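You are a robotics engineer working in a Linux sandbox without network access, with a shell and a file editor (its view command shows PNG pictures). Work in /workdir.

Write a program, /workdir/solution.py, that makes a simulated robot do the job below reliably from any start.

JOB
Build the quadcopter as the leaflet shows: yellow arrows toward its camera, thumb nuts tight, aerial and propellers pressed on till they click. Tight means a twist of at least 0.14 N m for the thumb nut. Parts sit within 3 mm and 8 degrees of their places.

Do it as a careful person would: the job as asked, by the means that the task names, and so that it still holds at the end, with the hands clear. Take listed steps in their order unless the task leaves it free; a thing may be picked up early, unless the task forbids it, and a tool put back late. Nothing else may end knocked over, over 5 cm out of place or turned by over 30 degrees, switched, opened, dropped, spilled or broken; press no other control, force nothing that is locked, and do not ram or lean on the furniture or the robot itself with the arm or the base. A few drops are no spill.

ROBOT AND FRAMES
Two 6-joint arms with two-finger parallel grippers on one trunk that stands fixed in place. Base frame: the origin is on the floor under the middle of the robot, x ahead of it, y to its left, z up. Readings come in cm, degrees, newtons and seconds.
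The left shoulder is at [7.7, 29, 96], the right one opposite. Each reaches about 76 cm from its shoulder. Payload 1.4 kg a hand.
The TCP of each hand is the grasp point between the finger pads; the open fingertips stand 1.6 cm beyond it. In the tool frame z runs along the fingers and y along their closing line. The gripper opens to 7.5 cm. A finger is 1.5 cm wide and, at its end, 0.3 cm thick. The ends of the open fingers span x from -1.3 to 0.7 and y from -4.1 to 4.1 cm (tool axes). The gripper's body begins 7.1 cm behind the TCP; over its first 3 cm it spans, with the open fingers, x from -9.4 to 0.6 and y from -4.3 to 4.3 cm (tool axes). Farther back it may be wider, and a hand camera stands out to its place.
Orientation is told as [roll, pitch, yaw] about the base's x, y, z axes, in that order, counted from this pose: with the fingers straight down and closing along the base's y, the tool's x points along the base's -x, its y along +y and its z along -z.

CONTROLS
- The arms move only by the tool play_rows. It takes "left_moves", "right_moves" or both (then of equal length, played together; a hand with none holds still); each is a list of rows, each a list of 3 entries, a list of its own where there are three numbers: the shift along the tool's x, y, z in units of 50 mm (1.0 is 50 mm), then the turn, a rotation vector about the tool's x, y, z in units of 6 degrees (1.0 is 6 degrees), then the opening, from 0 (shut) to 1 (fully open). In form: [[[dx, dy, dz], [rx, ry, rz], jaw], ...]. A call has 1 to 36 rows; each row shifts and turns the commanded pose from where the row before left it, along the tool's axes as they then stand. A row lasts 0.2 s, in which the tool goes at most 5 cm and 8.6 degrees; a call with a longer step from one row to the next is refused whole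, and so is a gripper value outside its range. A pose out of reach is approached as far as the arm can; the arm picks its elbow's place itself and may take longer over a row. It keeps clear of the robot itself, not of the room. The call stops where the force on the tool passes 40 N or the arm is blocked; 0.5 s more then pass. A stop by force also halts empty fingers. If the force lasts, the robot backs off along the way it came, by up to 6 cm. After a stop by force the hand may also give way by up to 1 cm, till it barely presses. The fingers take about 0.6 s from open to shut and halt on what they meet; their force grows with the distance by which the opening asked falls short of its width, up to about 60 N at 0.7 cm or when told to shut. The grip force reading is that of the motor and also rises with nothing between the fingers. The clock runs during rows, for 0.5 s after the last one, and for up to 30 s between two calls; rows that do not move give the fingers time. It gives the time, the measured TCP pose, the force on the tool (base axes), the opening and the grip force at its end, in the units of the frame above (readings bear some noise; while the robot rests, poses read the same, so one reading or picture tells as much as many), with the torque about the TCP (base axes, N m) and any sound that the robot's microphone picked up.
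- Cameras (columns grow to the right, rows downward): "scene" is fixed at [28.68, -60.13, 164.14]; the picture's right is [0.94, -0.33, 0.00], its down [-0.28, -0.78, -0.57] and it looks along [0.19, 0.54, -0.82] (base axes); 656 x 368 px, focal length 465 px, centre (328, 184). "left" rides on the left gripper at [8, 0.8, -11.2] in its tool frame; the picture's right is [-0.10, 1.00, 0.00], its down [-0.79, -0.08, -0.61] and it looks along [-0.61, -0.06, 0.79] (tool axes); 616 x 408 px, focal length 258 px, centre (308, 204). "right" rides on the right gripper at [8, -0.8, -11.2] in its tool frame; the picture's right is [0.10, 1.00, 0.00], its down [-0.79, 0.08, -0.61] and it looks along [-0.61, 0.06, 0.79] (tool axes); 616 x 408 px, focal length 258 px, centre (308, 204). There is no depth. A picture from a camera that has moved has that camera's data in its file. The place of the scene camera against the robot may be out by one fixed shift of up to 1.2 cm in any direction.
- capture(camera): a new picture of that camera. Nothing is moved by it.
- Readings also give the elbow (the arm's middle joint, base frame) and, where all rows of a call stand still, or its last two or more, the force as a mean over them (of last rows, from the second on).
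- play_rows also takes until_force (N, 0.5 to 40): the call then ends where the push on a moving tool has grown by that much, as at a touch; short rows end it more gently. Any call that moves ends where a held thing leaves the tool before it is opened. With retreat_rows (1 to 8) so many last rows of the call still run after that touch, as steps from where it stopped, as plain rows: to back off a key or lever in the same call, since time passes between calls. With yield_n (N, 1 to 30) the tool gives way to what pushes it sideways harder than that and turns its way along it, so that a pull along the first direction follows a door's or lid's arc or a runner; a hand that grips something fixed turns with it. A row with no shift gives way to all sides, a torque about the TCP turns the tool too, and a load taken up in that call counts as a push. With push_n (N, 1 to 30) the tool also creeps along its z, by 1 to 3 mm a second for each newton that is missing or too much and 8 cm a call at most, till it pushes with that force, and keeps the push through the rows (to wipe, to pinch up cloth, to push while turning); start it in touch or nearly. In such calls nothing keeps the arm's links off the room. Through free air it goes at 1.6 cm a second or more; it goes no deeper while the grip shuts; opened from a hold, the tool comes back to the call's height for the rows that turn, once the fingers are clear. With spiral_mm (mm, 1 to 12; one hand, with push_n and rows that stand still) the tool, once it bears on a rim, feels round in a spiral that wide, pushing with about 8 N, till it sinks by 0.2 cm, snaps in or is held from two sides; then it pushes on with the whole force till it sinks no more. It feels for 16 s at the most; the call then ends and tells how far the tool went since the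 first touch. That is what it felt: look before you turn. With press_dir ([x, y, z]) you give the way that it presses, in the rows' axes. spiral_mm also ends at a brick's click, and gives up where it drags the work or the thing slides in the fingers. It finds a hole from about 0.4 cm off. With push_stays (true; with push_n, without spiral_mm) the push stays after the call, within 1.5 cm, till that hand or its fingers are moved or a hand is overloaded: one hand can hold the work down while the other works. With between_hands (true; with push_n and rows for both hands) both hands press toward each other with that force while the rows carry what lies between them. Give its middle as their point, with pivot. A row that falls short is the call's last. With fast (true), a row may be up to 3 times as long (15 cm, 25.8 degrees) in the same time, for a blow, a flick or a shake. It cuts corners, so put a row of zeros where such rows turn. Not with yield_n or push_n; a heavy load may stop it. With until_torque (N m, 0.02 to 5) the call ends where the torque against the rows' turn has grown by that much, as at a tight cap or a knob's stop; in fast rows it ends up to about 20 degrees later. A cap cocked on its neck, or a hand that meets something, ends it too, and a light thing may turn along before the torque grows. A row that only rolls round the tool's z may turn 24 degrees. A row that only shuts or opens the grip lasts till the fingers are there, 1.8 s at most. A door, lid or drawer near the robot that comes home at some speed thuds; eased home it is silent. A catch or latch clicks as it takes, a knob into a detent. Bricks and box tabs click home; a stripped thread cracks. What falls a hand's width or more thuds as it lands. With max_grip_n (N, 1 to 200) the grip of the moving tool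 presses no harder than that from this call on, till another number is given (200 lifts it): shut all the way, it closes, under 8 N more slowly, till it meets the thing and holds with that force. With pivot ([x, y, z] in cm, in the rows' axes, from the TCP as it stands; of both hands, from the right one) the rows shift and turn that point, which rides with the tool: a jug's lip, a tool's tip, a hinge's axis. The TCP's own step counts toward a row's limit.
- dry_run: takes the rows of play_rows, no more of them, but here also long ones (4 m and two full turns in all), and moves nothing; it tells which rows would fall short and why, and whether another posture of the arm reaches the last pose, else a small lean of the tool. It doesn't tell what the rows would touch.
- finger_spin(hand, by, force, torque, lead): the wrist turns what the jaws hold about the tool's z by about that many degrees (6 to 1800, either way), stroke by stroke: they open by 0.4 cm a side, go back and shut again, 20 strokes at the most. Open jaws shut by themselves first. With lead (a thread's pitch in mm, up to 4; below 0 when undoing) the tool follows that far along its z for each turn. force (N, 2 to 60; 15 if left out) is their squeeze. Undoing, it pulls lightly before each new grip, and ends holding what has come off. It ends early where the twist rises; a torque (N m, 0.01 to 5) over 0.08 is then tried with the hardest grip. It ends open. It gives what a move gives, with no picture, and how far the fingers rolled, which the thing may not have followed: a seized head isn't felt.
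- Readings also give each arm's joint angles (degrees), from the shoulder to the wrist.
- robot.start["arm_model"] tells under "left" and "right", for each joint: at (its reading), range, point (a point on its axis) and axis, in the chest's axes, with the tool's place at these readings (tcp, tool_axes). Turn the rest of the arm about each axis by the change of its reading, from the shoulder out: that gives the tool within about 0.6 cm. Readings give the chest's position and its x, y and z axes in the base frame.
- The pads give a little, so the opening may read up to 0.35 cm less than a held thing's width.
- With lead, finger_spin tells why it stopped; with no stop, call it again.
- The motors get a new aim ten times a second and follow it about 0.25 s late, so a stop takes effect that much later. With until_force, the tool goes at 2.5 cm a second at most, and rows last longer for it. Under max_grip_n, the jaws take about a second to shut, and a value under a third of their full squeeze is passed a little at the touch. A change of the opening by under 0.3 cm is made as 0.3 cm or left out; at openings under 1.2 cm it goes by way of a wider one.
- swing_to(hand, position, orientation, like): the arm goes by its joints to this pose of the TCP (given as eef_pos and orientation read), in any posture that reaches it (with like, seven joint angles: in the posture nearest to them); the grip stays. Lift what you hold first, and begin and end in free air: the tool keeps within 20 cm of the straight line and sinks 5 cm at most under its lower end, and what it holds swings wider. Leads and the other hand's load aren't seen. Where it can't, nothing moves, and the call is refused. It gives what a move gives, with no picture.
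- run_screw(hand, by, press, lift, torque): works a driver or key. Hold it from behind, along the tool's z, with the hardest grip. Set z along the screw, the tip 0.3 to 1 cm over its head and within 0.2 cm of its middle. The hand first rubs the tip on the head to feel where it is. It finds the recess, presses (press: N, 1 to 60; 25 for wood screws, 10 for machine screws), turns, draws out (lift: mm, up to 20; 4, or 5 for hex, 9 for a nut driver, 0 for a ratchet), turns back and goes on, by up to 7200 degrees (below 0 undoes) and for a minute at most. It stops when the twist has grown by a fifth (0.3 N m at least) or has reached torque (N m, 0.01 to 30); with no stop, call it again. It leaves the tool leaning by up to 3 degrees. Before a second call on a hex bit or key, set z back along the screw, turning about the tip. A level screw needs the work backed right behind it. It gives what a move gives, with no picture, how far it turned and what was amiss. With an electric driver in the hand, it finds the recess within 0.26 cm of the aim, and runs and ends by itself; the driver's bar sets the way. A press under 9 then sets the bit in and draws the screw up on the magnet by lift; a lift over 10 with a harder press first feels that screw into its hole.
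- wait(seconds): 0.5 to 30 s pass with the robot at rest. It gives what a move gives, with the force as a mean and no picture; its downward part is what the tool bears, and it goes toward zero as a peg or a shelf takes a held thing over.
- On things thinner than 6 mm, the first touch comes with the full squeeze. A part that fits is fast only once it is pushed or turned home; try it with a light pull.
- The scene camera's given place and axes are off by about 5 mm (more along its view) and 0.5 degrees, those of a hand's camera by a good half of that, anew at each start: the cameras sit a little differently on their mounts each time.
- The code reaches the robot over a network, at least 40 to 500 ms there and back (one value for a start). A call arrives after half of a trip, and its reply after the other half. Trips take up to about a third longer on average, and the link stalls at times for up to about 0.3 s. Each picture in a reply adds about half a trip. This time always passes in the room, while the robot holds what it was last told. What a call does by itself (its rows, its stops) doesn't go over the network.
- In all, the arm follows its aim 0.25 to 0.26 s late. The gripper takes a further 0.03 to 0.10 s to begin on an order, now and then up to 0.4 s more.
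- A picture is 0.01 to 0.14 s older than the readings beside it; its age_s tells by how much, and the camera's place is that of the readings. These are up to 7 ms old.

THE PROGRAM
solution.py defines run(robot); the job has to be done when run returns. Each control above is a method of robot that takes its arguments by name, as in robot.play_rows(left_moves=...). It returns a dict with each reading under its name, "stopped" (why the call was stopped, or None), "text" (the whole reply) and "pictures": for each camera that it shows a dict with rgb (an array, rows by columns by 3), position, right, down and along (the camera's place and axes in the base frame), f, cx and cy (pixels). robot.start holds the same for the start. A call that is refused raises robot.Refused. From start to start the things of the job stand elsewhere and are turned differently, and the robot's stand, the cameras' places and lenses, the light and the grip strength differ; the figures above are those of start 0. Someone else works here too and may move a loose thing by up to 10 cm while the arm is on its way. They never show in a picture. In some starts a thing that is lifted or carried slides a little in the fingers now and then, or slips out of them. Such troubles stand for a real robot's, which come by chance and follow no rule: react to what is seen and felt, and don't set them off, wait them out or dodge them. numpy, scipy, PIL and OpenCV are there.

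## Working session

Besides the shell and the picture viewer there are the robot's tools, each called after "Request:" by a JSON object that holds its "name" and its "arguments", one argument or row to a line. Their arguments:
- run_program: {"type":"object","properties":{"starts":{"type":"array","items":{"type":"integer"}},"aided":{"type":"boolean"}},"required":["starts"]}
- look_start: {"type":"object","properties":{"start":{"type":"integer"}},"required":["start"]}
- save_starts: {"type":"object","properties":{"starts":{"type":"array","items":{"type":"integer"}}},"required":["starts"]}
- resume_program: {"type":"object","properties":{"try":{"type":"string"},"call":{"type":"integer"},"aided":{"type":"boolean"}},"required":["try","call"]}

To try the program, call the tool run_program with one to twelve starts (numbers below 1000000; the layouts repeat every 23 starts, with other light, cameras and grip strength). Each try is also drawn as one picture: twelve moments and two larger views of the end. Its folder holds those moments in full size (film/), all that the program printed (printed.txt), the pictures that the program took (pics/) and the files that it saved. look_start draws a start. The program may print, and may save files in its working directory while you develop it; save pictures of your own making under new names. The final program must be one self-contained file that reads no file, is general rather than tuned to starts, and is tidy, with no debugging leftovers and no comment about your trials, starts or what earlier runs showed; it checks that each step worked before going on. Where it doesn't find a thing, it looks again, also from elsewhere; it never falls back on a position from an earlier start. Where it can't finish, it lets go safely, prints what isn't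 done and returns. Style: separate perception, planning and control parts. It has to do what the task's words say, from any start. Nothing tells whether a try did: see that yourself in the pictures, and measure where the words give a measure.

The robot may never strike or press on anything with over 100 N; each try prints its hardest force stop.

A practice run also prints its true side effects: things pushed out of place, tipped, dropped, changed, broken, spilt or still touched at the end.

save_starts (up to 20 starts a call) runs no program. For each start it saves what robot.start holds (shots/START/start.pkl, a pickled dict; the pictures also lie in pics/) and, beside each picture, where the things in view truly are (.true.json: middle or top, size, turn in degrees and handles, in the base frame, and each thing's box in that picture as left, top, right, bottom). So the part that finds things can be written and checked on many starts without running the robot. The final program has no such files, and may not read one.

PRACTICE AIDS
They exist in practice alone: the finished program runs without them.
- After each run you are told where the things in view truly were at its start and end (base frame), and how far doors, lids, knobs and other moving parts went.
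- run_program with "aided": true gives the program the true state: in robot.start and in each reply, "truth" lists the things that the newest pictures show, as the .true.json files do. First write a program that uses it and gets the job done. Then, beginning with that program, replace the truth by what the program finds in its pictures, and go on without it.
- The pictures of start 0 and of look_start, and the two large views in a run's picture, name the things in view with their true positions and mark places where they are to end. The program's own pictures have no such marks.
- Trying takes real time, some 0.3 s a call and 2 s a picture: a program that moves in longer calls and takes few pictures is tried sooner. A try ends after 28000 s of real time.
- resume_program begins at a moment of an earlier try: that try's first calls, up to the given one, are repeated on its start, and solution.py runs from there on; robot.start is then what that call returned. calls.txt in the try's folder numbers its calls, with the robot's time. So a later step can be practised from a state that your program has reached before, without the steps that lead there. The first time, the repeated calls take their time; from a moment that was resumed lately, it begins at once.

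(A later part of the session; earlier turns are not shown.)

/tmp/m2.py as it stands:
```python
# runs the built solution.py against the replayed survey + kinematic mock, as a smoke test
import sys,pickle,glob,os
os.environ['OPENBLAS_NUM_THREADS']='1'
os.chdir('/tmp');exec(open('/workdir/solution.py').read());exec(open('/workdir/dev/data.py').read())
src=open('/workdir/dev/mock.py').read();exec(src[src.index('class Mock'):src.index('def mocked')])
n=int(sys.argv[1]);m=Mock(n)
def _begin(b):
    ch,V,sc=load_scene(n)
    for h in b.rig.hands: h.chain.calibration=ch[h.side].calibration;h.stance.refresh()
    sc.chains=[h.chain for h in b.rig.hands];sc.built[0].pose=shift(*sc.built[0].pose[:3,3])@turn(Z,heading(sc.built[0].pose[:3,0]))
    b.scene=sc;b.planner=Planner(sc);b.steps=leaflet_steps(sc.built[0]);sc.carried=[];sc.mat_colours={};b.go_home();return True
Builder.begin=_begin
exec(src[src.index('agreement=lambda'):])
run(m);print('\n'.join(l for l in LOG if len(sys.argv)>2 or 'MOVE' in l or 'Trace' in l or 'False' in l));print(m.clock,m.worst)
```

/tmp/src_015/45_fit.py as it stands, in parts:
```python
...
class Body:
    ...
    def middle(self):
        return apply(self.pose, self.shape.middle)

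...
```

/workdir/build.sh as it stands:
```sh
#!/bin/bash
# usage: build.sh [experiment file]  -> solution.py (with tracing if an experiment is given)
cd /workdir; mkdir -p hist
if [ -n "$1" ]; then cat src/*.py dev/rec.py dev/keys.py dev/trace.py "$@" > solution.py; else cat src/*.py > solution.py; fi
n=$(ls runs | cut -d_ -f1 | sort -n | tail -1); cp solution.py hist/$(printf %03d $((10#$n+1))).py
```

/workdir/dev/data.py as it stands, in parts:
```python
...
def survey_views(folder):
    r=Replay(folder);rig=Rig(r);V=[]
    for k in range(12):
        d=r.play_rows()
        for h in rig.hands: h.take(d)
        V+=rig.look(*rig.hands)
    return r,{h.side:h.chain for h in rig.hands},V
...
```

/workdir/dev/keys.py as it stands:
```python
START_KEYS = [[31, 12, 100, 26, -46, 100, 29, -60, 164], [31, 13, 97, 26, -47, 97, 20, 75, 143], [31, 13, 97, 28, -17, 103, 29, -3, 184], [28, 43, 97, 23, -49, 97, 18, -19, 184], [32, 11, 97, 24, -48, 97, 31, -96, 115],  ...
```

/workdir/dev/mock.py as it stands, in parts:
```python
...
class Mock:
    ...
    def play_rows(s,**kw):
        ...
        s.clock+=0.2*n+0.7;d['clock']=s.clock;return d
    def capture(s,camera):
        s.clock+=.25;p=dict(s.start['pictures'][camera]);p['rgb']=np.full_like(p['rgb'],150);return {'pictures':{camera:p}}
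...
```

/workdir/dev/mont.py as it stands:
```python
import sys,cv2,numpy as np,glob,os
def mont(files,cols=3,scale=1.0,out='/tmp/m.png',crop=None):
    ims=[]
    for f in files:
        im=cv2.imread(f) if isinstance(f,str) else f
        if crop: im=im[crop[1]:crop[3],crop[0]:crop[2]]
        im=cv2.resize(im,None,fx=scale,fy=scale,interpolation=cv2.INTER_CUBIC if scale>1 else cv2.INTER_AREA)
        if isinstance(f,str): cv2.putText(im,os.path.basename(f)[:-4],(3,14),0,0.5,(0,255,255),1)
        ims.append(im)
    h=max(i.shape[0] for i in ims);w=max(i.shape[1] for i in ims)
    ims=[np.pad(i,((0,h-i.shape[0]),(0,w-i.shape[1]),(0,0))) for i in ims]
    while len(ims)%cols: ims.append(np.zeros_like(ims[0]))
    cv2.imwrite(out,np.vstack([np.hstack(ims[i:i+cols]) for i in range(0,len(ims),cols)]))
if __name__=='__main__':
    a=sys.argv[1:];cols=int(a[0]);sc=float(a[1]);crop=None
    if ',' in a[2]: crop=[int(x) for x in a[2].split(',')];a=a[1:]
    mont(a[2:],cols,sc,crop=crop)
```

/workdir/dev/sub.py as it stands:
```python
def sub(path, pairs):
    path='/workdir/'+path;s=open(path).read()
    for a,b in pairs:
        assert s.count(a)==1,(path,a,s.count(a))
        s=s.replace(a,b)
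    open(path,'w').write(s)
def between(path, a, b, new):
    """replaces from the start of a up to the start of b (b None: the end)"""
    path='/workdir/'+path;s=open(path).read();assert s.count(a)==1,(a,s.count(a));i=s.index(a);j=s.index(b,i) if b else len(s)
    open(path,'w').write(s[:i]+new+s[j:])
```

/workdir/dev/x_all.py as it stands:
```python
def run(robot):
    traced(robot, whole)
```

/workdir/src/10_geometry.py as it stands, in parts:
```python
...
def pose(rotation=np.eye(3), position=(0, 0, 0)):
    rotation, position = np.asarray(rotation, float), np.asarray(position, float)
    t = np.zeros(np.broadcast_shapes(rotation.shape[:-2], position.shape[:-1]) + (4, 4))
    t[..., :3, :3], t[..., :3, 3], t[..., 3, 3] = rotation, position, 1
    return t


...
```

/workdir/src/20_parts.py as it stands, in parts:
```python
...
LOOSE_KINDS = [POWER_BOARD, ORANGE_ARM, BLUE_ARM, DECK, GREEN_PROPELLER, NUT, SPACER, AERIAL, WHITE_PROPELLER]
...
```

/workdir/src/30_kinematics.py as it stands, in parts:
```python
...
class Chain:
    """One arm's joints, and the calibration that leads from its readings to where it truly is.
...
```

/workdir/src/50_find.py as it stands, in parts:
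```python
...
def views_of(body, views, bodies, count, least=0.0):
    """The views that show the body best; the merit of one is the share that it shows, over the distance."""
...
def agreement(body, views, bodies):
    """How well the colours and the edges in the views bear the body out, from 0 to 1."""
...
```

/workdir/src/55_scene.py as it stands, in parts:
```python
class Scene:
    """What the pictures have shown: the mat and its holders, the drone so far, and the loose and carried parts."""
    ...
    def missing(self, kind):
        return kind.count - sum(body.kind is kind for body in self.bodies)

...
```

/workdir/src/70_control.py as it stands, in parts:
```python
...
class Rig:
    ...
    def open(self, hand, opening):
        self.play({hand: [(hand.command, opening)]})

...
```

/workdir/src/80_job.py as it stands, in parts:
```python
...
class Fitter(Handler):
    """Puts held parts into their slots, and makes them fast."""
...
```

```bash
cd /workdir && cat dev/env.py dev/data.py dev/rec.py dev/dry.py; cat src/50_find.py
```

```text
import glob,pickle,sys,os,time
os.environ['OPENBLAS_NUM_THREADS']='1'
for _f in sorted(glob.glob('/workdir/src/*.py')): exec(compile(open(_f).read(),_f,'exec'))
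np.set_printoptions(linewidth=200,suppress=True,precision=2)
sys.path.insert(0,'/workdir/dev')
from mont import mont
def mkstance(chain,d,pic=None):
    k=chain.side
    return Stance(chain,lens_pose(pic)@inverse(chain.mount) if pic is not None else read_pose(d,k),read_joints(d,k),d[k+'_width'])
def mkview(ch,side,pic,d,other=None):
    st={k:mkstance(ch[k],d if k==side or other is None else other,pic if k==side else None) for k in SIDES if k==side or other is not None or k+'_eef_pos' in d}
    v=View(pic,side,st);set_mat(v);return v
def set_mat(v):
    g=np.stack(np.meshgrid(np.arange(38,70,1.),np.arange(-35,38,1.),[75.]),-1).reshape(-1,3)
    uv,z=v.project(g);ok=v.covers(uv)&(z>1);uv=uv[ok].astype(int);uv=uv[v.clear_of_hand()[uv[:,1],uv[:,0]]>0]
    if len(uv)>50: v.mat_colour=np.median(v.rgb[uv[:,1],uv[:,0]],0).astype(np.float32)
def load_views(s,extra=True):
    st,out=pickle.load(open(f'/workdir/runs/005_start{s}/cal.pkl','rb'))
    ch={k:Chain(st,k) for k in SIDES};cal=pickle.load(open(f'/workdir/runs/005_start{s}/calib.pkl','rb'))
    for k in SIDES: ch[k].calibration=np.r_[cal[k],np.zeros(6)]
    V=[mkview(ch,o['side'],o['pic'],o['d']) for o in out]
    if s==0 and extra:
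        last=None
        for d in pickle.load(open('/workdir/runs/004_start0/log.pkl','rb'))[2:]:
            if 'clock' in d: last=d
            else:
                for k,p in d['pictures'].items(): V.append(mkview(ch,k,p,last))
        for o in pickle.load(open('/workdir/runs/006_start0/x.pkl','rb'))[1]: V.append(mkview(ch,o['side'],o['pic'],o['d']))
    return st,ch,V
def section(view,o,a,b,ra,rb,k=50,gamma=0.7):
    """warp picture on the plane o+s*a+t*b"""
    s=np.arange(ra[0],ra[1],1/k);t=np.arange(rb[1],rb[0],-1/k)
    P=np.asarray(o)+s[None,:,None]*a+t[:,None,None]*b;uv,_=view.project(P)
    im=cv2.remap(view.rgb[...,::-1].copy(),uv[...,0].astype(np.float32),uv[...,1].astype(np.float32),cv2.INTER_CUBIC)
    im=(255*(im/255.)**gamma).astype(np.uint8)
    for x in range(math.ceil(ra[0]),math.ceil(ra[1])):
        for y in range(math.ceil(rb[0]),math.ceil(rb[1])):
            cv2.drawMarker(im,(int((x-ra[0])*k),int((rb[1]-y)*k)),(255,0,255) if x and y else (0,255,0),cv2.MARKER_CROSS,5)
    return im
def best_views(V,p,d,n=1,w=1.0):
    sc=[]
    for i,v in enumerate(V):
        uv,z=v.project(np.asarray(p,float));r=v.eye-p
        ok=v.covers(uv,35) and z>0 and (uv[1]<125 or abs(uv[0]-308)>200 or (abs(uv[0]-308)>130 and uv[1]<170))
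        sc.append(-1e9 if not ok else -np.log(z)-w*2*angle_between(r,d))
    return [V[i] for i in np.argsort(sc)[::-1][:n]]
def overlay(view,bodies,show,size=460,gamma=0.75,pad=1.05,draw=True,box=None):
    """zoomed crop round show[0] with the outlines of show"""
    stage=Stage(view,bodies);show=[b for b in show] or stage.fingers
    uv,_=view.project(apply(show[0].seen_at(view),show[0].shape.corners))
    c=(uv.min(0)+uv.max(0))/2;h=min(np.ptp(uv,axis=0).max()/2*pad+3,300)
    if box is not None: c,h=np.array(box[:2],float),box[2]
    k=size/2/h;M=np.array([[k,0,size/2-k*c[0]],[0,k,size/2-k*c[1]]])
    im=cv2.warpAffine(view.rgb[...,::-1].copy(),M,(size,size),flags=cv2.INTER_CUBIC);im=(255*(im/255.)**gamma).astype(np.uint8)
    for b in show if draw else []:
        o=Outline(stage,b,2)
        if not len(o.rows): continue
        _,g,t=o.misses(0.8)
        for p,n,tt in zip(o.pixels@M[:,:2].T+M[:,2],o.across,t):
            d=np.array([-n[1],n[0]])*min(k*.5,3);cv2.line(im,tuple(((p-d)*16).astype(int)),tuple(((p+d)*16).astype(int)),(0,255,0) if tt>.4 else (255,0,255),1,cv2.LINE_AA,4)
    return im
class Replay:
    """returns the logged replies in order"""
    class Refused(Exception): pass
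    def __init__(s,folder):
        s.folder=folder;s.L=pickle.load(open(f'{folder}/log.pkl','rb'));s.i=0;s.files={}
        for k in SIDES:
            fs=sorted(glob.glob(f'{folder}/pics/*_{k}.png'),key=lambda f:int(os.path.basename(f).split('_')[0]))
            calls=[i for i,(n,kw,d) in enumerate(s.L) if k in d.get('pictures',{})]
            s.files.update({(i,k):f for i,f in zip(calls[::-1],fs[::-1])})
        s.start=s.load(0)
    def load(s,i):
        d=dict(s.L[i][2]);d['pictures']={k:dict(p) for k,p in d.get('pictures',{}).items()}
        for k,p in d['pictures'].items():
            if (i,k) in s.files: p['rgb']=np.ascontiguousarray(cv2.imread(s.files[i,k])[...,::-1])
        return d
    def __getattr__(s,name):
        if name.startswith('_'): raise AttributeError(name)
        def call(**kw):
            s.i+=1
            assert s.L[s.i][0]==name,(s.i,name,s.L[s.i][0])
            return s.load(s.i)
        return call
def survey_views(folder):
    r=Replay(folder);rig=Rig(r);V=[]
    for k in range(12):
        d=r.play_rows()
        for h in rig.hands: h.take(d)
        V+=rig.look(*rig.hands)
    return r,{h.side:h.chain for h in rig.hands},V
TRUTH_NAME={'motor arm':('orange motor arm','blue motor arm'),'satellite aerial':('aerial',),'propeller':('green propeller','white propeller')}
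def truth_of(r):
    T={}
    for n,k,d in r.L:
        for t in d.get('truth',[]): T[(t['name'],*np.round(np.array(t['centre'])/1.5))]=t
    return list(T.values())
def report(scene,r):
    T=truth_of(r);out=[];G=shift(54.5+5*(scene.mat.pose[0,3]>57.5),5*round((scene.mat.pose[1,3]-2)/5)+2,75)@inverse(scene.mat.pose)
    for k in LOOSE_KINDS:
        B=[b for b in scene.loose if b.kind is k];line=f'{k.name[:4]}'
        c=[t for t in T if k.name in TRUTH_NAME.get(t['name'],(t['name'],))]
        D=[min([norm(np.array(t['centre'])-apply(G,b.middle)) for t in c],default=9) for b in B]
        if B: line+=' %d/%d'%(100*min(scene.scores[b][0] for b in B),100*(scene.scores[B[0]][1]+[0])[0])
        line+=''.join(' E%.1f'%d for d in D if d>.3 and (d<2 or 'prop' not in k.name))
        out.append(line+(' MISSING' if len(B)<k.count else ''))
    return [' | '.join(out)]
def draw_bodies(view,bodies,show,scale=1):
    im=cv2.resize(view.rgb[...,::-1].copy(),None,fx=scale,fy=scale,interpolation=cv2.INTER_CUBIC);st=Stage(view,bodies)
    for b in show:
        o=Outline(st,b,2)
        if not len(o.rows): continue
        for p,t in zip(o.pixels,o.misses(.8)[2]): cv2.circle(im,tuple((((p+.5)*scale-.5)*16).astype(int)),10,(0,255,0) if t>.4 else (255,0,255),-1,cv2.LINE_AA,4)
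    return im
KINDS={k.name:k for k in LOOSE_KINDS+[BASE]}
def load_scene(s):
    ch,V,sc=pickle.load(open(f'/tmp/sv{s}.pkl','rb'))
    sc.carried=[];sc.mat_colours={}
    if hasattr(sc,'base') and not getattr(sc,'built',None): sc.built=[sc.base]
    sc.mat.shape=MAT_SHAPE
    for b,(sh,_) in zip(sc.holders,HOLDERS): b.shape=sh
    for b in sc.bodies:
        b.failures=0
        if b.kind: b.kind=KINDS[b.kind.name];b.shape=b.kind.shape
    return ch,V,sc


import pickle, time, traceback
class Recorder:
    def __init__(self, robot):
        self._r, self.start, self.Refused, self.log = robot, robot.start, robot.Refused, [("start", {}, self._light(robot.start))]
    def _light(self, d):
        d = dict(d)
        d["pictures"] = {k: {a: b for a, b in p.items() if a != "rgb"} for k, p in d.get("pictures", {}).items()}
        return d
    def __getattr__(self, name):
        def call(**kw):
            try:
                d = getattr(self._r, name)(**kw)
            except self.Refused as e:
                self.log.append((name, kw, {"refused": str(e)}))
                raise
            self.log.append((name, kw, self._light(d)))
            return d
        return call
    def dump(self):
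        pickle.dump(self.log, open("log.pkl", "wb"))
exec(open('/workdir/dev/env.py').read());exec(open('/workdir/dev/data.py').read())
verbose='-v' in sys.argv
f=lambda T:'(%.0f,%.0f,%.1f) L%.0f b%.0f'%(*T[:3,3],np.degrees(np.arctan2(-T[2,0],-T[2,2])),np.degrees(heading(np.cross(T[:3,1],Z))))
def level(sc): sc.built[0].pose=shift(*sc.built[0].pose[:3,3])@turn(Z,heading(sc.built[0].pose[:3,0]))
for s in [int(a) for a in sys.argv[1:] if a!='-v']:
    ch,V,sc=load_scene(s);del V;level(sc)
    pl=Planner(sc);t0=time.time();line=[];steps=leaflet_steps(sc.built[0]);N=0;worst=0
    while steps:
        slots=steps[0];n=0;name=slots[0].kind.name[-6:];extra=''
        while slots:
            t=time.time();m=pl.next_move(steps) if n<22 else None;n+=1;N+=1
            if m is None:
                sl=min(slots,key=lambda s:s.goal[0,3]);b=[b for b in sc.loose if b.kind is sl.kind];
                print('   fail',s,n,sl.name,[x.middle for x in b],'pick',[float(round(pl._takings([x],x.kind,pl.fixed_relief()).costs.min(),1)) for x in b],'goal',pl._fittings([sl],[]).costs.min())
                slots.remove(sl)
                b=b[0];sc.loose.remove(b);b.pose=sl.goal;sl.part=b;sc.built.append(b);continue
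            part,L=m.taking.part,m.leaving
            if verbose:print('%-16s %-5s w%.1f %-28s -> %-28s %-28s cost %.1f  %.1fs'%(part.kind.name,m.side,m.width,f(m.taking.pose@m.grip),f(L.pose@m.grip),L.slot.name if L.slot else '',m.cost,time.time()-t))
            sc.loose.remove(part)
            if L.slot:
                slots.remove(L.slot);sc.built.append(part);part.pose=L.pose;L.slot.part=part;worst=max(worst,m.cost)
                if part.kind is NUT: extra+=' %.0f'%(7.5*(len(pl.stroke(part,L.pose)[1])-1))
                if part.kind.push:
                    c=ch[m.side];j=c.joints_for(L.pose@m.grip);ld=part.kind.push*c.lead(j,inverse(m.grip)[:3,3],part.kind in PROPELLERS)
                    extra+=' %.0f/%.0f'%(np.degrees(abs(ld).max()),norm(c.forward(j+ld)[0][:3,3]-c.forward(j)[0][:3,3]))
            else: sc.loose.append(Body(part.shape,L.rest,kind=part.kind))
        line.append(f'{name} {n}'+(f' ({extra[1:]})' if extra else ''));steps.pop(0)
    print(s,'%.0fs'%(time.time()-t0),N,' | '.join(line),'worst %.1f'%worst,flush=True)


# ======================================================================== perception: finding parts

def silhouette(view, bodies, margin=2):
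    """A mask of the pixels that these bodies cover, and a margin round them."""
    mask = np.zeros(view.rgb.shape[:2], np.uint8)
    for body in bodies:
        for solid in body.shape.solids:
            pixels, depths = view.project(apply(body.seen_at(view), solid.corners))
            if depths.max() > 1:
                cv2.fillConvexPoly(mask, cv2.convexHull(np.round(pixels).astype(np.int32)), 1)
    return cv2.dilate(mask, np.ones((2 * margin + 1,) * 2, np.uint8)) > 0


def clear_of_hands(view):
    return ~silhouette(view, [body for stance in view.stances.values() for body in hand_bodies(stance)])


def take_mat_colour(view, bare):
    """Sets a view's white balance from points of bare mat; tells if it shows enough of them."""
    pixels, depths = view.project(bare)
    columns, rows = pixels[view.covers(pixels) & (depths > 1) & (norm(bare - view.eye, axis=1) < 50)].astype(int).T
    colours = view.rgb[rows, columns][clear_of_hands(view)[rows, columns]]
    if len(colours) >= 40:
        view.mat_colour = np.median(colours, axis=0).astype(np.float32)
    return len(colours) >= 40


def grid(xs, ys, zs):
    return np.stack(np.meshgrid(xs, ys, zs, indexing="ij"), -1)


def beyond_mat(mat, points):
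    """How far points lie beyond the mat's edge; what lies beyond its near edge counts three times."""
    x, y, _ = apply(inverse(mat.pose), points).T
    return np.maximum(np.maximum(x - mat.shape.high[0], 3 * (mat.shape.low[0] - x)), np.abs(y) - mat.shape.high[1])


class Evidence:
    """For cells of space: in what share of the views each material shows where the cell is.

    The layer of the mixed material holds how much the views count. Wide white fields are left out.
    A place is suggested for a part where the least share of the views shows its materials.
    """
    CELL = 0.4

    def __init__(self, views, low, high):
        self.low, self.least = np.array(low, float), 0.2
        self.cells = grid(*(np.arange(a, b + 0.01, self.CELL) for a, b in zip(low, high)))
        points = self.cells.reshape(-1, 3)
        self.sums, self.sources = np.zeros((len(points), len(MATERIALS)), np.float32), []
        for view in views:
            layers = cv2.GaussianBlur(shares(view.rgb / view.mat_colour, slice(None)), (5, 5), 0.9)
            layers[..., MIXED] = 1
            layers = (layers * 255 * clear_of_hands(view)[..., None]).astype(np.uint8).reshape(-1, len(MATERIALS))
            pixels, depths = view.project(points)
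            rows = np.flatnonzero(view.covers(pixels, 0) & (depths > 3)).astype(np.int32)
            pixels = np.round(pixels[rows]).astype(np.int32) @ np.array([1, view.size[0]], np.int32)
            weights = ((25 / np.maximum(norm(points[rows] - view.eye, axis=1), 15)) ** 2 / 255).astype(np.float32)[:, None]
            self.sums[rows] += layers[pixels] * weights
            self.sources.append((view, layers, rows, pixels, weights))
        self._share_out()

    def _share_out(self):
        self.shares = (self.sums / (self.sums[:, MIXED:] + 0.15)).T.reshape(-1, *self.cells.shape[:3]).copy()
        self.shares[WHITE] = ndimage.white_tophat(self.shares[WHITE], (13, 13, 1))

    def at(self, points, materials):
        places = (points - self.low) / self.CELL
        layers = np.broadcast_to(materials, places.shape[:-1])
        return ndimage.map_coordinates(self.shares, [layers, *np.moveaxis(places, -1, 0)], order=1, mode="nearest")

    def explain(self, *bodies):
        """Takes out of the evidence the pixels that known bodies cover."""
        for view, layers, rows, pixels, weights in self.sources:
            covered = silhouette(view, bodies, 1).ravel()
            hit = np.flatnonzero(covered[pixels])
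            self.sums[rows[hit]] -= layers[pixels[hit]] * weights[hit]
            layers[covered] = 0
        self._share_out()

    def suggest(self, kind, count, mat, lifts, tilts):
        """The likeliest poses of a kind of part that lies at one of these heights and tilts, best first."""
        template = template_of(kind)
        rests = [laid(kind.shape, tilt @ rest) for rest in kind.rests for tilt in tilts]
        proposals = sorted((item for rest in rests for item in self._proposals(template, rest, mat, lifts)), key=lambda item: -item[0])
        poses = np.array([at for _, at in proposals[:6000]])
        if not len(poses):
            return []
        poses = first = self._distinct(kind, poses, self.rate(template, poses), count, 0.7, 20)
        random, middle = np.random.default_rng(0), shift(*kind.shape.middle)
        for size in np.geomspace(0.4, 0.08, 12):
            steps = random.normal(size=(24, 6)) * size * np.r_[[1] * 3, [1 / max(kind.shape.radius, 4)] * 3]
            steps[0] = 0
            trials = poses[:, None] @ middle @ pose(Rotation.from_rotvec(steps[:, 3:]).as_matrix(), steps[:, :3]) @ inverse(middle)
            scores = self.rate(template, trials.reshape(-1, 4, 4)).reshape(len(poses), -1)
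            scores -= 2 / kind.shape.radius * angle_between(trials[..., 2, :3], first[:, None, 2, :3]) ** 2
            poses = trials[np.arange(len(poses)), scores.argmax(1)]
        return self._distinct(kind, poses, scores.max(1), count, 0.4, 10)

    @staticmethod
    def _distinct(kind, poses, scores, count, distance, degrees):
        """The best poses, of which none are alike and only a few stand for the same place."""
        kept = []
        for at in poses[np.argsort(-scores)]:
            crowd = [other for other in kept if abs(at[2, 2] - other[2, 2]) < 0.5 and kind.alike(at, other, 0.7 * kind.shape.radius, 181)]
            if len(crowd) < 1 + kind.shape.radius and not any(kind.alike(at, other, distance, degrees) for other in crowd):
                kept.append(at)
            if len(kept) == count:
                break
        return np.array(kept)

    def _proposals(self, template, rest, mat, lifts):
        """For each bearing of a part that lies so, the places where the cells have its materials."""
        kind, size = template.kind, np.array(self.shares.shape[1:])
        points, materials, weights, anchor, mark = template.upper_side(rest)
        seeds = self.cells[:, :, 0][self.shares[mark].max(-1) > 1.25 * self.least] * [1, 1, 0]
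        seeds = seeds[beyond_mat(mat, seeds) < (1 if mark == WHITE else 5)]
        upright = kind.is_round and abs(rest[2, 2]) > 0.99
        bearings = np.linspace(0, 2 * np.pi, 1 if upright else round(12 + 4 * kind.shape.radius), endpoint=False)
        strides = np.array([size[1] * size[2], size[2], 1])
        for lift in lifts if len(seeds) else []:
            places = seeds[self.at(seeds + (anchor[2] + lift) * Z, mark) > self.least]
            starts = np.round((places - self.low * [1, 1, 0]) / self.CELL).astype(int) @ strides
            for at in shift(z=lift) @ turn(Z, bearings) @ shift(*-anchor[:2]) if len(places) else []:
                steps = np.round((apply(at, points) - self.low * Z) / self.CELL).astype(int)
                steps[:, 2] = np.clip(steps[:, 2], 0, size[2] - 1)
                scores = self.shares.take(starts[:, None] + (steps @ strides + materials * size.prod()), mode="clip") @ weights
                for _ in range(12 if upright else 6):
                    if scores.max() > self.least:
                        yield scores.max(), moved(at @ rest, places[scores.argmax()])
                        scores[norm(places - places[scores.argmax()], axis=1) < 2] = 0

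    def rate(self, template, poses):
        """How much more of each of a part's materials the views show on it than round it, at these poses."""
        middles, points = apply(poses, template.kind.shape.middle), apply(poses, template.points).astype(np.float32)
        shown, counted = np.zeros((2, len(poses), 2, len(template.weights)), np.float32)
        for view, layers, *_ in self.sources:
            (pixels, depths), distances = view.project(middles), norm(middles - view.eye, axis=1)
            rows = np.flatnonzero(view.covers(pixels, -10) & (depths > 3) & (distances < 48))
            towards = ((view.eye - middles[rows])[:, None] @ poses[rows, :3, :3])[:, 0]
            roles = template.roles[np.argmax(towards @ template.DIRECTIONS.T, 1)]
            pixels = view.project(points[rows])[0] + 0.5
            weights = roles * (view.covers(pixels, 0) * (25 / distances[rows, None]) ** 2 / 255)[:, None].astype(np.float32)
            cells = (pixels.astype(np.int32) @ np.array([1, view.size[0]], np.int32)) * len(MATERIALS)
            shown[rows] += (weights * layers.take(cells + template.materials, mode="clip")[:, None]) @ template.groups
            counted[rows] += (weights * layers.take(cells + MIXED, mode="clip")[:, None]) @ template.groups
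        on, off = np.moveaxis(shown / (counted + 4), 1, 0)
        sunk = np.maximum(TABLE_TOP - apply(poses, template.kind.shape.corners[::3])[..., 2].min(1), 0)
        return (on - off) @ template.weights - 0.2 * sunk


class Template:
    """Points on and round the faces of each of a part's materials.

    The roles tell, for each direction of view, which of them show that material and which don't.
    """
    DIRECTIONS = unit(np.random.default_rng(0).normal(size=(240, 3)))

    def __init__(self, kind):
        shape, random = kind.shape, np.random.default_rng(0)
        self.kind, self.skin = kind, shape.materials[shape.skin_faces]
        self.skin[np.bincount(self.skin)[self.skin] < 10] = MIXED
        own, areas = np.unique(self.skin[self.skin != MIXED], return_counts=True)
        self.weights = areas ** 0.3 / np.sum(areas ** 0.3)
        self.materials = np.repeat(own, (40 + 160 * self.weights).astype(int))
        self.points = np.array([random.choice(shape.skin_points[self.skin == material]) for material in self.materials])
        self.points[::2] += 0.7 * unit(random.normal(size=self.points[::2].shape))
        self.groups = (self.materials[:, None] == own).astype(np.float32)
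        rays = np.repeat(-self.DIRECTIONS, len(self.points), 0)
        faces = shape.cast(np.tile(self.points, (len(self.DIRECTIONS), 1)) - 30 * rays, rays)[1]
        met = np.where(faces < 0, MAT, shape.materials[faces]).reshape(len(self.DIRECTIONS), -1)
        self.roles = np.stack([met == self.materials, (met != self.materials) & (met != MIXED)], 1)

    def upper_side(self, rest):
        """Points in the faces that show as the part lies so, with their materials and weights, and the
        middle and the material of the most telling ones."""
        shape = self.kind.shape
        normals = shape.normals[shape.skin_faces]
        rows = np.flatnonzero((normals @ rest[2, :3] > -0.3) & (self.skin != MIXED))
        groups = {material: rows[self.skin[rows] == material] for material in np.unique(self.skin[rows])}
        rows = np.concatenate([group[::1 + len(group) // 40] for group in groups.values()])
        points, materials = apply(rest, shape.skin_points[rows] - 0.1 * normals[rows]), self.skin[rows]
        weights = np.bincount(materials)[materials] ** -1.0
        mark = YELLOW if YELLOW in groups else self.kind.colour
        telling = points[materials == mark]
        return points, materials, weights / weights.sum(), telling[norm(telling - telling.mean(0), axis=1).argmin()], mark


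template_of = functools.cache(Template)


def shown_skin(stage, body, count=150):
    """Pixels and materials of points on a body's faces that a view shows, and their share of those facing it."""
    view, shape, at = stage.view, body.shape, body.seen_at(stage.view)
    towards = unit(apply(inverse(at), view.eye) - shape.skin_points)
    rows = np.flatnonzero(np.sum(towards * shape.normals[shape.skin_faces], 1) > 0.2)
    rows = rows[::1 + len(rows) // count]
    points = apply(at, shape.skin_points[rows])
    pixels, depths = view.project(points)
    shown = view.covers(pixels) & (depths > 3)
    if shown.any():
        shown[shown] = stage.cast(pixels[shown])[0] > norm(points[shown] - view.eye, axis=1) - 0.2
    return pixels[shown], shape.materials[shape.skin_faces[rows[shown]]], shown.mean()


def views_of(body, views, bodies, count, least=0.0):
    """The views that show the body best; the merit of one is the share that it shows, over the distance."""
    merits = []
    for view in views:
        middle = apply(body.seen_at(view), body.shape.middle)
        pixel, depth = view.project(middle)
        near = depth > 3 and view.covers(pixel, -view.focal * body.shape.radius / depth)
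        merits.append(shown_skin(Stage(view, bodies), body, 30)[2] / norm(middle - view.eye) if near else 0)
    return [views[k] for k in np.argsort(merits)[::-1][:count] if merits[k] > max(0.25 * max(merits), least)]


def agreement(body, views, bodies):
    """How well the colours and the edges in the views bear the body out, from 0 to 1."""
    colours, materials, edges = [], [], []
    for view in views:
        stage = Stage(view, bodies)
        pixels, own, _ = shown_skin(stage, body)
        outline = Outline(stage, body, 2)
        if len(pixels) and len(outline.rows):
            colours.append(shares(view.colours(pixels[None])[0], own))
            materials.append(own)
            edges.append(outline.misses(0.8)[2][outline.clear])
    if not colours:
        return 0.0
    colours, materials, edges = map(np.concatenate, (colours, materials, edges))
    known = materials != MIXED
    if not known.any() or not len(edges):
        return 0.0
    return float(np.average(colours[known], weights=np.bincount(materials)[materials[known]] ** -0.4) * edges.mean())


def clash(a, b):
    """Whether two bodies claim the same space. A part may rest on a holder, or be put over its pin."""
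    if norm(a.middle - b.middle) > a.shape.radius + b.shape.radius:
        return False
    depths = [one.shape.depth(apply(inverse(one.pose) @ other.pose, other.shape.cloud)) for one, other in ((b, a), (a, b))]
    return max(np.mean(d > -0.1) for d in (depths if b.kind else depths[:1])) > 0.2


def supported(body, bodies):
    """Whether a body touches the table or another body, and hasn't sunk into the table."""
    points = apply(body.pose, body.shape.cloud)
    gaps = [points[:, 2].min() - MAT_TOP, *(-other.shape.depth(apply(inverse(other.pose), points)).max() for other in bodies[1:]
                                            if norm(other.middle - body.middle) < other.shape.radius + body.shape.radius)]
    return min(gaps) < 0.8 and gaps[0] > TABLE_TOP - MAT_TOP - 0.7


def find(kind, wanted, evidence, views, bodies, lifts=(-0.5, 0, 0.4, 0.8), tilts=(np.eye(4),)):
    """Up to so many parts of a kind that the views show besides the known bodies."""
    def fitted(body, best):
        Fit(best, bodies + [body], Unknowns({body: body.belief(0.5, 10)}, [], [])).run(round(5 + kind.shape.radius), 8, 5, 3)
        return [(agreement(body, best, bodies + [body]), body)] if supported(body, bodies) else []

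    tried, found = [], []
    for at in evidence.suggest(kind, 16 + 4 * wanted, bodies[0], lifts, tilts):
        body = Body(kind.shape, at, kind=kind)
        sure = [other for score, other in found if score > 0.28]
        if len(sure) == wanted:
            break
        if any(clash(body, other) for other in sure):
            continue
        best = views_of(body, views, bodies + [body], 6)
        tried += fitted(body, best)
        if kind in PROPELLERS and tried and tried[-1][1] is body and tried[-1][0] > 0.12:
            tried += [item for other in kind.rolled(body.pose) for item in fitted(Body(kind.shape, other, kind=kind), best)]
        found = []
        for score, body in sorted(tried, key=lambda item: -item[0]):
            if score > 0.15 and not any(clash(body, other) for other in bodies[1:] + [other for _, other in found]):
                found.append((score, body))
    return [body for _, body in found[:wanted]]


def find_mat(views):
    """The mat, as the oblong of its size that holds the most of the colour at the middle of the table."""
    middle = grid(np.arange(42, 70.0), np.arange(-30, 31.0), [MAT_TOP]).reshape(-1, 3)
    evidence = Evidence([view for view in views if take_mat_colour(view, middle)], (26, -66, MAT_TOP), (88, 66, MAT_TOP))
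    field, found = evidence.shares[MAT, :, :, 0] + 2 * evidence.shares[WOOD, :, :, 0], []
    for bearing in rad(np.arange(-20, 21, 1.0)):
        corners = apply(turn(Z, bearing), MAT_SHAPE.corners)[:, 1::-1] / Evidence.CELL + 120
        oblong = cv2.fillConvexPoly(np.zeros((241, 241), np.float32), cv2.convexHull(np.round(corners).astype(np.int32)), 1)
        held = cv2.filter2D(field - 0.3, -1, oblong / oblong.sum(), borderType=cv2.BORDER_CONSTANT)
        found.append((held.max(), bearing, evidence.cells.reshape(-1, 3)[held.argmax()]))
    _, bearing, centre = max(found, key=lambda item: item[0])
    return Body(MAT_SHAPE, moved(turn(Z, bearing), centre))
```

```bash
cd /workdir && ls runs | tail -20 && cat > /tmp/rs.py <<'E'
exec(open('/workdir/dev/env.py').read());exec(open('/workdir/dev/data.py').read())
for a in sys.argv[1:]:
    r,ch,V=survey_views('/workdir/runs/'+a);t=time.time();sc=Scene(V,ch)
    print(a,'%.0fs'%(time.time()-t),'missing',[(k.name,sc.missing(k)) for k in LOOSE_KINDS if sc.missing(k)])
    print('  ',[(b.kind.name[:7],b.middle.round(1).tolist(),round(float(b.pose[2,2]),2),round(agreement(b,views_of(b,V,sc.bodies,6),sc.bodies),2)) for b in sc.loose if b.kind in PROPELLERS or b.kind.name in('aerial','power board')],flush=True)
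E
python3 /tmp/rs.py 017_start5 017_start2 & python3 /tmp/rs.py 017_start9 017_start3; wait
```

```text
010_start4
010_start5
011_start0
011_start1
011_start2
011_start4
012_start0
012_start1
012_start2
012_start4
013_start1
014_start1
015_start1
016_start1
017_start0
017_start2
017_start3
017_start4
017_start5
017_start9
017_start9 29s missing []
   [('power b', [76.6, -32.3, 75.6], 0.99, 0.45), ('green p', [58.6, -29.1, 75.8], -0.05, 0.56), ('green p', [49.6, -33.5, 75.8], -0.05, 0.53), ('aerial', [64.0, 34.0, 76.3], 0.29, 0.32), ('white p', [46.0, -34.0, 76.6], 1.0, 0.52), ('white p', [37.9, -31.5, 75.8], 0.0, 0.33)]
017_start5 35s missing []
   [('power b', [69.7, -7.9, 75.9], 1.0, 0.46), ('green p', [55.7, -32.3, 75.8], -0.04, 0.54), ('green p', [46.4, -14.0, 75.8], -0.05, 0.49), ('white p', [40.3, -34.7, 76.6], 1.0, 0.48), ('white p', [48.0, -32.0, 75.9], -0.04, 0.36), ('aerial', [73.0, 38.6, 76.3], 0.3, 0.32)]
017_start3 28s missing []
   [('power b', [65.7, -31.0, 76.7], 1.0, 0.43), ('green p', [50.2, -43.6, 76.7], 1.0, 0.53), ('green p', [48.5, -29.4, 75.9], -0.04, 0.51), ('aerial', [65.4, 18.9, 76.3], 0.28, 0.34), ('white p', [60.3, -45.3, 76.0], -0.46, 0.37), ('white p', [37.3, -42.6, 75.8], -0.05, 0.34)]
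017_start2 32s missing []
   [('power b', [66.2, -19.7, 76.4], 1.0, 0.43), ('green p', [50.5, -38.5, 76.7], 1.0, 0.46), ('green p', [38.0, -36.3, 75.8], -0.09, 0.45), ('aerial', [68.1, -0.9, 76.3], 0.29, 0.38), ('white p', [45.0, -40.8, 75.9], -0.1, 0.33), ('white p', [51.6, -19.4, 75.9], -0.12, 0.34)]
```

```bash
cd /workdir && python3 - <<'E'
exec(open('/workdir/dev/sub.py').read())
sub('dev/mock.py',[("    def capture(s,camera):","    def swing_to(s,**kw): return s.play_rows()\n    def capture(s,camera):")])
E
./build.sh dev/x_all.py && (timeout 500 python3 /tmp/m2.py 1 | cut -c1-170 | tail -45 > /tmp/o1.txt & timeout 500 python3 dev/dry.py 0 3 7 11 > /tmp/o2.txt; wait); cat /tmp/o1.txt /tmp/o2.txt
```

```text
3724.5 #3020 MOVE blue motor arm left (48.9,26.8,79.1) L57 b0 -> (63.0,5.9,79.3) L50 b15 rear right blue motor arm cost 19.8
3745.5 #3039 lowered False [ -9.9 6.3 -13.8 1.6 2.4 -0.3]
3760.1 #3052 lowered False [ -9.9 6.3 -13.8 1.6 2.4 -0.3]
3774.2 #3062 MOVE blue motor arm left (45.0,24.4,76.7) L53 b43 -> (59.8,-8.1,77.6) L45 b-45 rear left blue motor arm cost 20.1
3796.4 #3081 lowered False [ -8.9 6.3 -15.2 1.6 2.3 0.1]
3812.6 #3094 lowered False [ -8.9 6.3 -15.2 1.6 2.3 0.1]
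3827.8 #3104 MOVE blue motor arm left (48.9,29.3,79.3) L44 b-10 -> (63.1,6.4,79.5) L40 b-15 rear right blue motor arm cost 20.6
3849.4 #3123 lowered False [ -9.6 6.9 -14.3 1.8 2.1 -0.1]
3863.4 #3136 lowered False [ -9.6 6.9 -14.3 1.8 2.1 -0.1]
3877.7 #3146 MOVE blue motor arm right (50.3,-13.8,79.2) L51 b108 -> (63.7,-13.4,79.2) L55 b75 rear left blue motor arm cost 19.9
3902.0 #3166 lowered False [ -2.4 -5.5 -14.8 -1.9 0.7 -0.4]
3916.9 #3180 lowered False [ -2.4 -5.5 -14.8 -1.9 0.7 -0.4]
3931.5 #3190 MOVE blue motor arm right (48.2,-35.7,79.0) L59 b15 -> (62.9,-12.6,79.2) L55 b15 rear left blue motor arm cost 19.8
3953.5 #3209 lowered False [-10.6 -5.7 -15.3 -1.7 2.6 0. ]
3967.7 #3222 lowered False [-10.6 -5.7 -15.3 -1.7 2.6 0. ]
3983.2 #3232 MOVE blue motor arm right (37.2,-21.1,79.2) L51 b7 -> (63.7,-13.4,79.2) L55 b75 rear left blue motor arm cost 21.2
4007.3 #3252 lowered False [ -2.4 -5.5 -14.8 -1.9 0.7 -0.4]
4022.6 #3266 lowered False [ -2.4 -5.5 -14.8 -1.9 0.7 -0.4]
4043.1 #3277 MOVE blue motor arm right (41.3,-28.8,79.2) L51 b-84 -> (63.7,-13.4,79.2) L55 b75 rear left blue motor arm cost 22.7
4069.7 #3298 lowered False [ -2.4 -5.5 -14.8 -1.9 0.7 -0.4]
4084.8 #3312 lowered False [ -2.4 -5.5 -14.8 -1.9 0.7 -0.4]
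4103.3 #3322 MOVE blue motor arm right (37.5,-11.6,79.2) L51 b-52 -> (63.7,-13.4,79.2) L55 b75 rear left blue motor arm cost 24.2
4128.6 #3342 lowered False [ -2.4 -5.5 -14.8 -1.9 0.7 -0.4]
4144.3 #3356 lowered False [ -2.4 -5.5 -14.8 -1.9 0.7 -0.4]
4162.9 #3366 MOVE blue motor arm left (40.7,33.2,77.7) L10 b-97 -> (48.2,30.6,77.1) L18 b44 spot cost 24.9
4186.0 #3382 MOVE blue motor arm left (50.1,33.9,79.1) L56 b-76 -> (63.7,7.3,79.1) L60 b-75 rear right blue motor arm cost 20.4
Traceback (most recent call last):
  File "<string>", line 2835, in traced
  File "<string>", line 2890, in whole
  File "<string>", line 2662, in build
  File "<string>", line 2783, in call
  File "<string>", line 2669, in guarded
  File "<string>", line 2698, in advance
  File "<string>", line 2731, in carry_out
  File "<string>", line 2475, in fit
  File "<string>", line 2507, in bring
  File "<string>", line 2783, in call
  File "<string>", line 2227, in glide
  File "<string>", line 2783, in call
  File "<string>", line 2220, in trace
  File "<string>", line 2782, in call
  File "<string>", line 2884, in _late
_Late

4201.600000000017 []
0 31s 27 or arm 7 |  board 2 | spacer 4 | r deck 1 | mb nut 4 (52 38 98 90) | aerial 1 (10/11) | peller 8 (9/13 9/13 6/7 7/8) worst 8.1
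3 28s 26 or arm 9 |  board 1 | spacer 4 | r deck 1 | mb nut 4 (52 30 98 98) | aerial 1 (11/13) | peller 6 (9/15 8/12 5/6 6/8) worst 12.0
7 27s 25 or arm 6 |  board 1 | spacer 4 | r deck 2 | mb nut 4 (45 38 90 90) | aerial 2 (8/11) | peller 6 (9/12 9/13 9/9 7/8) worst 10.5
11 22s 27 or arm 10 |  board 1 | spacer 4 | r deck 2 | mb nut 4 (38 38 98 90) | aerial 1 (10/12) | peller 5 (9/12 9/13 7/8 8/11) worst 9.4
```

```bash
cd /workdir && echo 'Chain.lead=(lambda f: lambda *a,**k: 1e-3*f(*a,**k))(Chain.lead)' >> dev/mock.py && timeout 560 python3 /tmp/m2.py 1 | cut -c1-170 | tail -40
```

```text
3384.5 #2822 engaged False
3429.0 #2861 engaged False
3442.6 #2871 MOVE blue motor arm left (46.6,28.7,79.1) L57 b19 -> (63.0,5.9,79.3) L50 b15 rear right blue motor arm cost 12.8
3498.0 #2916 engaged False
3545.1 #2955 engaged False
3557.2 #2965 MOVE blue motor arm left (44.2,26.6,76.7) L53 b60 -> (58.8,-7.2,77.9) L45 b-45 rear left blue motor arm cost 12.1
3612.8 #3010 engaged False
3657.9 #3049 engaged False
3671.5 #3059 MOVE blue motor arm left (45.7,27.5,76.7) L53 b55 -> (59.8,-8.1,77.6) L45 b-45 rear left blue motor arm cost 13.6
3726.3 #3104 engaged False
3771.4 #3143 engaged False
3786.3 #3153 MOVE blue motor arm right (44.0,24.4,77.0) L48 b56 -> (59.7,1.9,78.0) L40 b45 rear right blue motor arm cost 13.5
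3843.3 #3198 engaged False
3890.8 #3237 engaged False
3903.6 #3247 MOVE blue motor arm right (48.5,-33.2,79.2) L52 b15 -> (63.0,-12.1,79.4) L45 b-15 rear left blue motor arm cost 12.9
3957.2 #3292 engaged False
4001.5 #3331 engaged False
4013.0 #3341 MOVE blue motor arm left (50.6,-12.0,79.3) L44 b-70 -> (63.1,6.4,79.5) L40 b-15 rear right blue motor arm cost 14.1
4067.6 #3386 engaged False
4111.9 #3425 engaged False
4123.9 #3435 MOVE blue motor arm left (47.6,32.5,79.1) L57 b14 -> (63.0,5.9,79.3) L50 b15 rear right blue motor arm cost 14.6
4177.3 #3480 engaged False
Traceback (most recent call last):
  File "<string>", line 2835, in traced
  File "<string>", line 2890, in whole
  File "<string>", line 2662, in build
  File "<string>", line 2783, in call
  File "<string>", line 2669, in guarded
  File "<string>", line 2698, in advance
  File "<string>", line 2731, in carry_out
  File "<string>", line 2478, in fit
  File "<string>", line 2783, in call
  File "<string>", line 2524, in engage
  File "<string>", line 2783, in call
  File "<string>", line 2240, in press
  File "<string>", line 2782, in call
  File "<string>", line 2884, in _late
_Late

4200.749999999984 []
```

```bash
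cd /workdir && sed -i '$ d' dev/mock.py && cat >> dev/mock.py <<'E'
_K=[1.0]
Chain.lead=(lambda f: lambda *a,**k: _K[0]*f(*a,**k))(Chain.lead)
def _stiff(f):
    def g(*a):
        _K[0]=1e-3
        try: return f(*a)
        finally: _K[0]=1.0
    return g
Fitter.lower=_stiff(Fitter.lower)
E
timeout 560 python3 /tmp/m2.py 1 | cut -c1-170 | tail -32
```

```text
4082.0 #2949 fast False
4091.2 #2955 fast False
4100.9 #2963 fast False
4110.1 #2969 fast False
4119.3 #2975 fast False
4128.5 #2981 fast False
4130.2 #2982 engaged False
4151.6 #2998 MOVE thumb nut right (43.6,-3.5,77.0) L45 b-1 -> (57.5,-1.1,82.5) L45 b75 rear right thumb nut cost 5.3
4176.1 #3017 fast False
4185.8 #3025 fast False
4195.0 #3031 fast False
Traceback (most recent call last):
  File "<string>", line 2835, in traced
  File "<string>", line 2890, in whole
  File "<string>", line 2662, in build
  File "<string>", line 2783, in call
  File "<string>", line 2669, in guarded
  File "<string>", line 2698, in advance
  File "<string>", line 2731, in carry_out
  File "<string>", line 2478, in fit
  File "<string>", line 2783, in call
  File "<string>", line 2522, in engage
  File "<string>", line 2539, in screw_on
  File "<string>", line 2783, in call
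  File "<string>", line 2530, in holds_fast
  File "<string>", line 2783, in call
  File "<string>", line 2240, in press
  File "<string>", line 2782, in call
  File "<string>", line 2884, in _late
_Late

4201.39999999991 []
```

```bash
cd /workdir && echo 'Fitter.holds_fast=(lambda f: lambda *a: f(*a) or True)(Fitter.holds_fast)' >> dev/mock.py && timeout 560 python3 /tmp/m2.py 1 | cut -c1-170 | tail -32
```

```text
 326.3 #261 MOVE spacer right (41.2,8.3,77.2) L20 b74 -> (51.2,-6.1,80.2) L20 b0 front left spacer cost 1.1
 352.9 #285 FITTED front left spacer False
 352.9 #285 MOVE spacer left (45.0,-8.3,77.1) L35 b-58 -> (51.1,-0.3,80.1) L35 b15 front right spacer cost 1.9
 379.0 #309 FITTED front right spacer False
 389.8 #315 MOVE controller deck right (72.3,-36.6,78.8) L47 b-19 -> (42.4,22.8,78.4) L55 b79 spot cost 14.5
 415.2 #331 MOVE controller deck left (43.0,26.1,77.2) L35 b-101 -> (54.0,-3.1,82.5) L35 b0 controller deck cost 1.9
 443.6 #355 FITTED controller deck False
 456.2 #361 MOVE thumb nut right (44.9,-15.8,77.1) L40 b81 -> (57.3,-1.0,82.6) L40 b60 rear right thumb nut cost 2.3
 482.0 #380 fast False
 485.5 #385 FITTED rear right thumb nut False
 602.4 #458 MOVE thumb nut right (41.5,-21.8,77.0) L44 b29 -> (57.5,-7.1,82.5) L45 b75 rear left thumb nut cost 2.6
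 626.1 #477 fast False
 629.6 #482 FITTED rear left thumb nut False
 729.1 #549 MOVE thumb nut right (39.5,-2.6,77.2) L19 b-44 -> (51.5,-6.6,82.7) L20 b60 front left thumb nut cost 1.2
 756.9 #568 fast False
 760.4 #573 FITTED front left thumb nut False
 890.2 #631 TIGHT front left thumb nut False [0. 0. 0. 0. 0. 0.]
1019.8 #689 TIGHT front left thumb nut False [0. 0. 0. 0. 0. 0.]
1077.0 #717 MOVE thumb nut left (44.2,-2.3,77.1) L25 b-38 -> (51.3,0.4,82.6) L25 b-45 front right thumb nut cost 1.5
1100.3 #736 fast False
1103.8 #741 FITTED front right thumb nut False
1234.2 #799 TIGHT front right thumb nut False [0. 0. 0. 0. 0. 0.]
1364.2 #857 TIGHT front right thumb nut False [0. 0. 0. 0. 0. 0.]
1419.0 #885 MOVE aerial left (68.1,33.7,77.1) L43 b-9 -> (52.5,31.3,77.1) L43 b-61 spot cost 11.8
1440.4 #901 MOVE aerial left (53.0,30.4,77.4) L-28 b119 -> (55.5,-3.1,87.8) L45 b0 aerial cost 3.4
1474.1 #924 MOVE green propeller right (52.3,-19.6,77.0) L45 b-3 -> (52.0,11.0,77.0) L45 b8 spot cost 17.5
1496.6 #940 MOVE green propeller left (53.0,12.7,77.1) L-30 b98 -> (62.8,6.8,82.2) L60 b-30 rear right green propeller cost 8.2
1531.1 #965 MOVE white propeller right (38.8,-38.2,77.6) L40 b-90 -> (63.1,-12.6,81.6) L40 b15 rear left white propeller cost 3.8
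1560.3 #988 MOVE green propeller right (59.3,-42.6,77.1) L-21 b-128 -> (41.3,-22.6,77.0) L-20 b18 spot cost 16.9
1586.6 #1004 MOVE green propeller right (40.5,-21.2,77.1) L-35 b108 -> (44.3,-12.3,82.3) L55 b0 front left green propeller cost 7.5
1619.9 #1029 MOVE white propeller right (52.2,-31.5,77.1) L-38 b-106 -> (44.6,5.2,82.3) L55 b45 front right white propeller cost 7.9
1659.4999999999986 []
```

```bash
cd /workdir && ./build.sh dev/x_all.py
```

```text
(no output)
```

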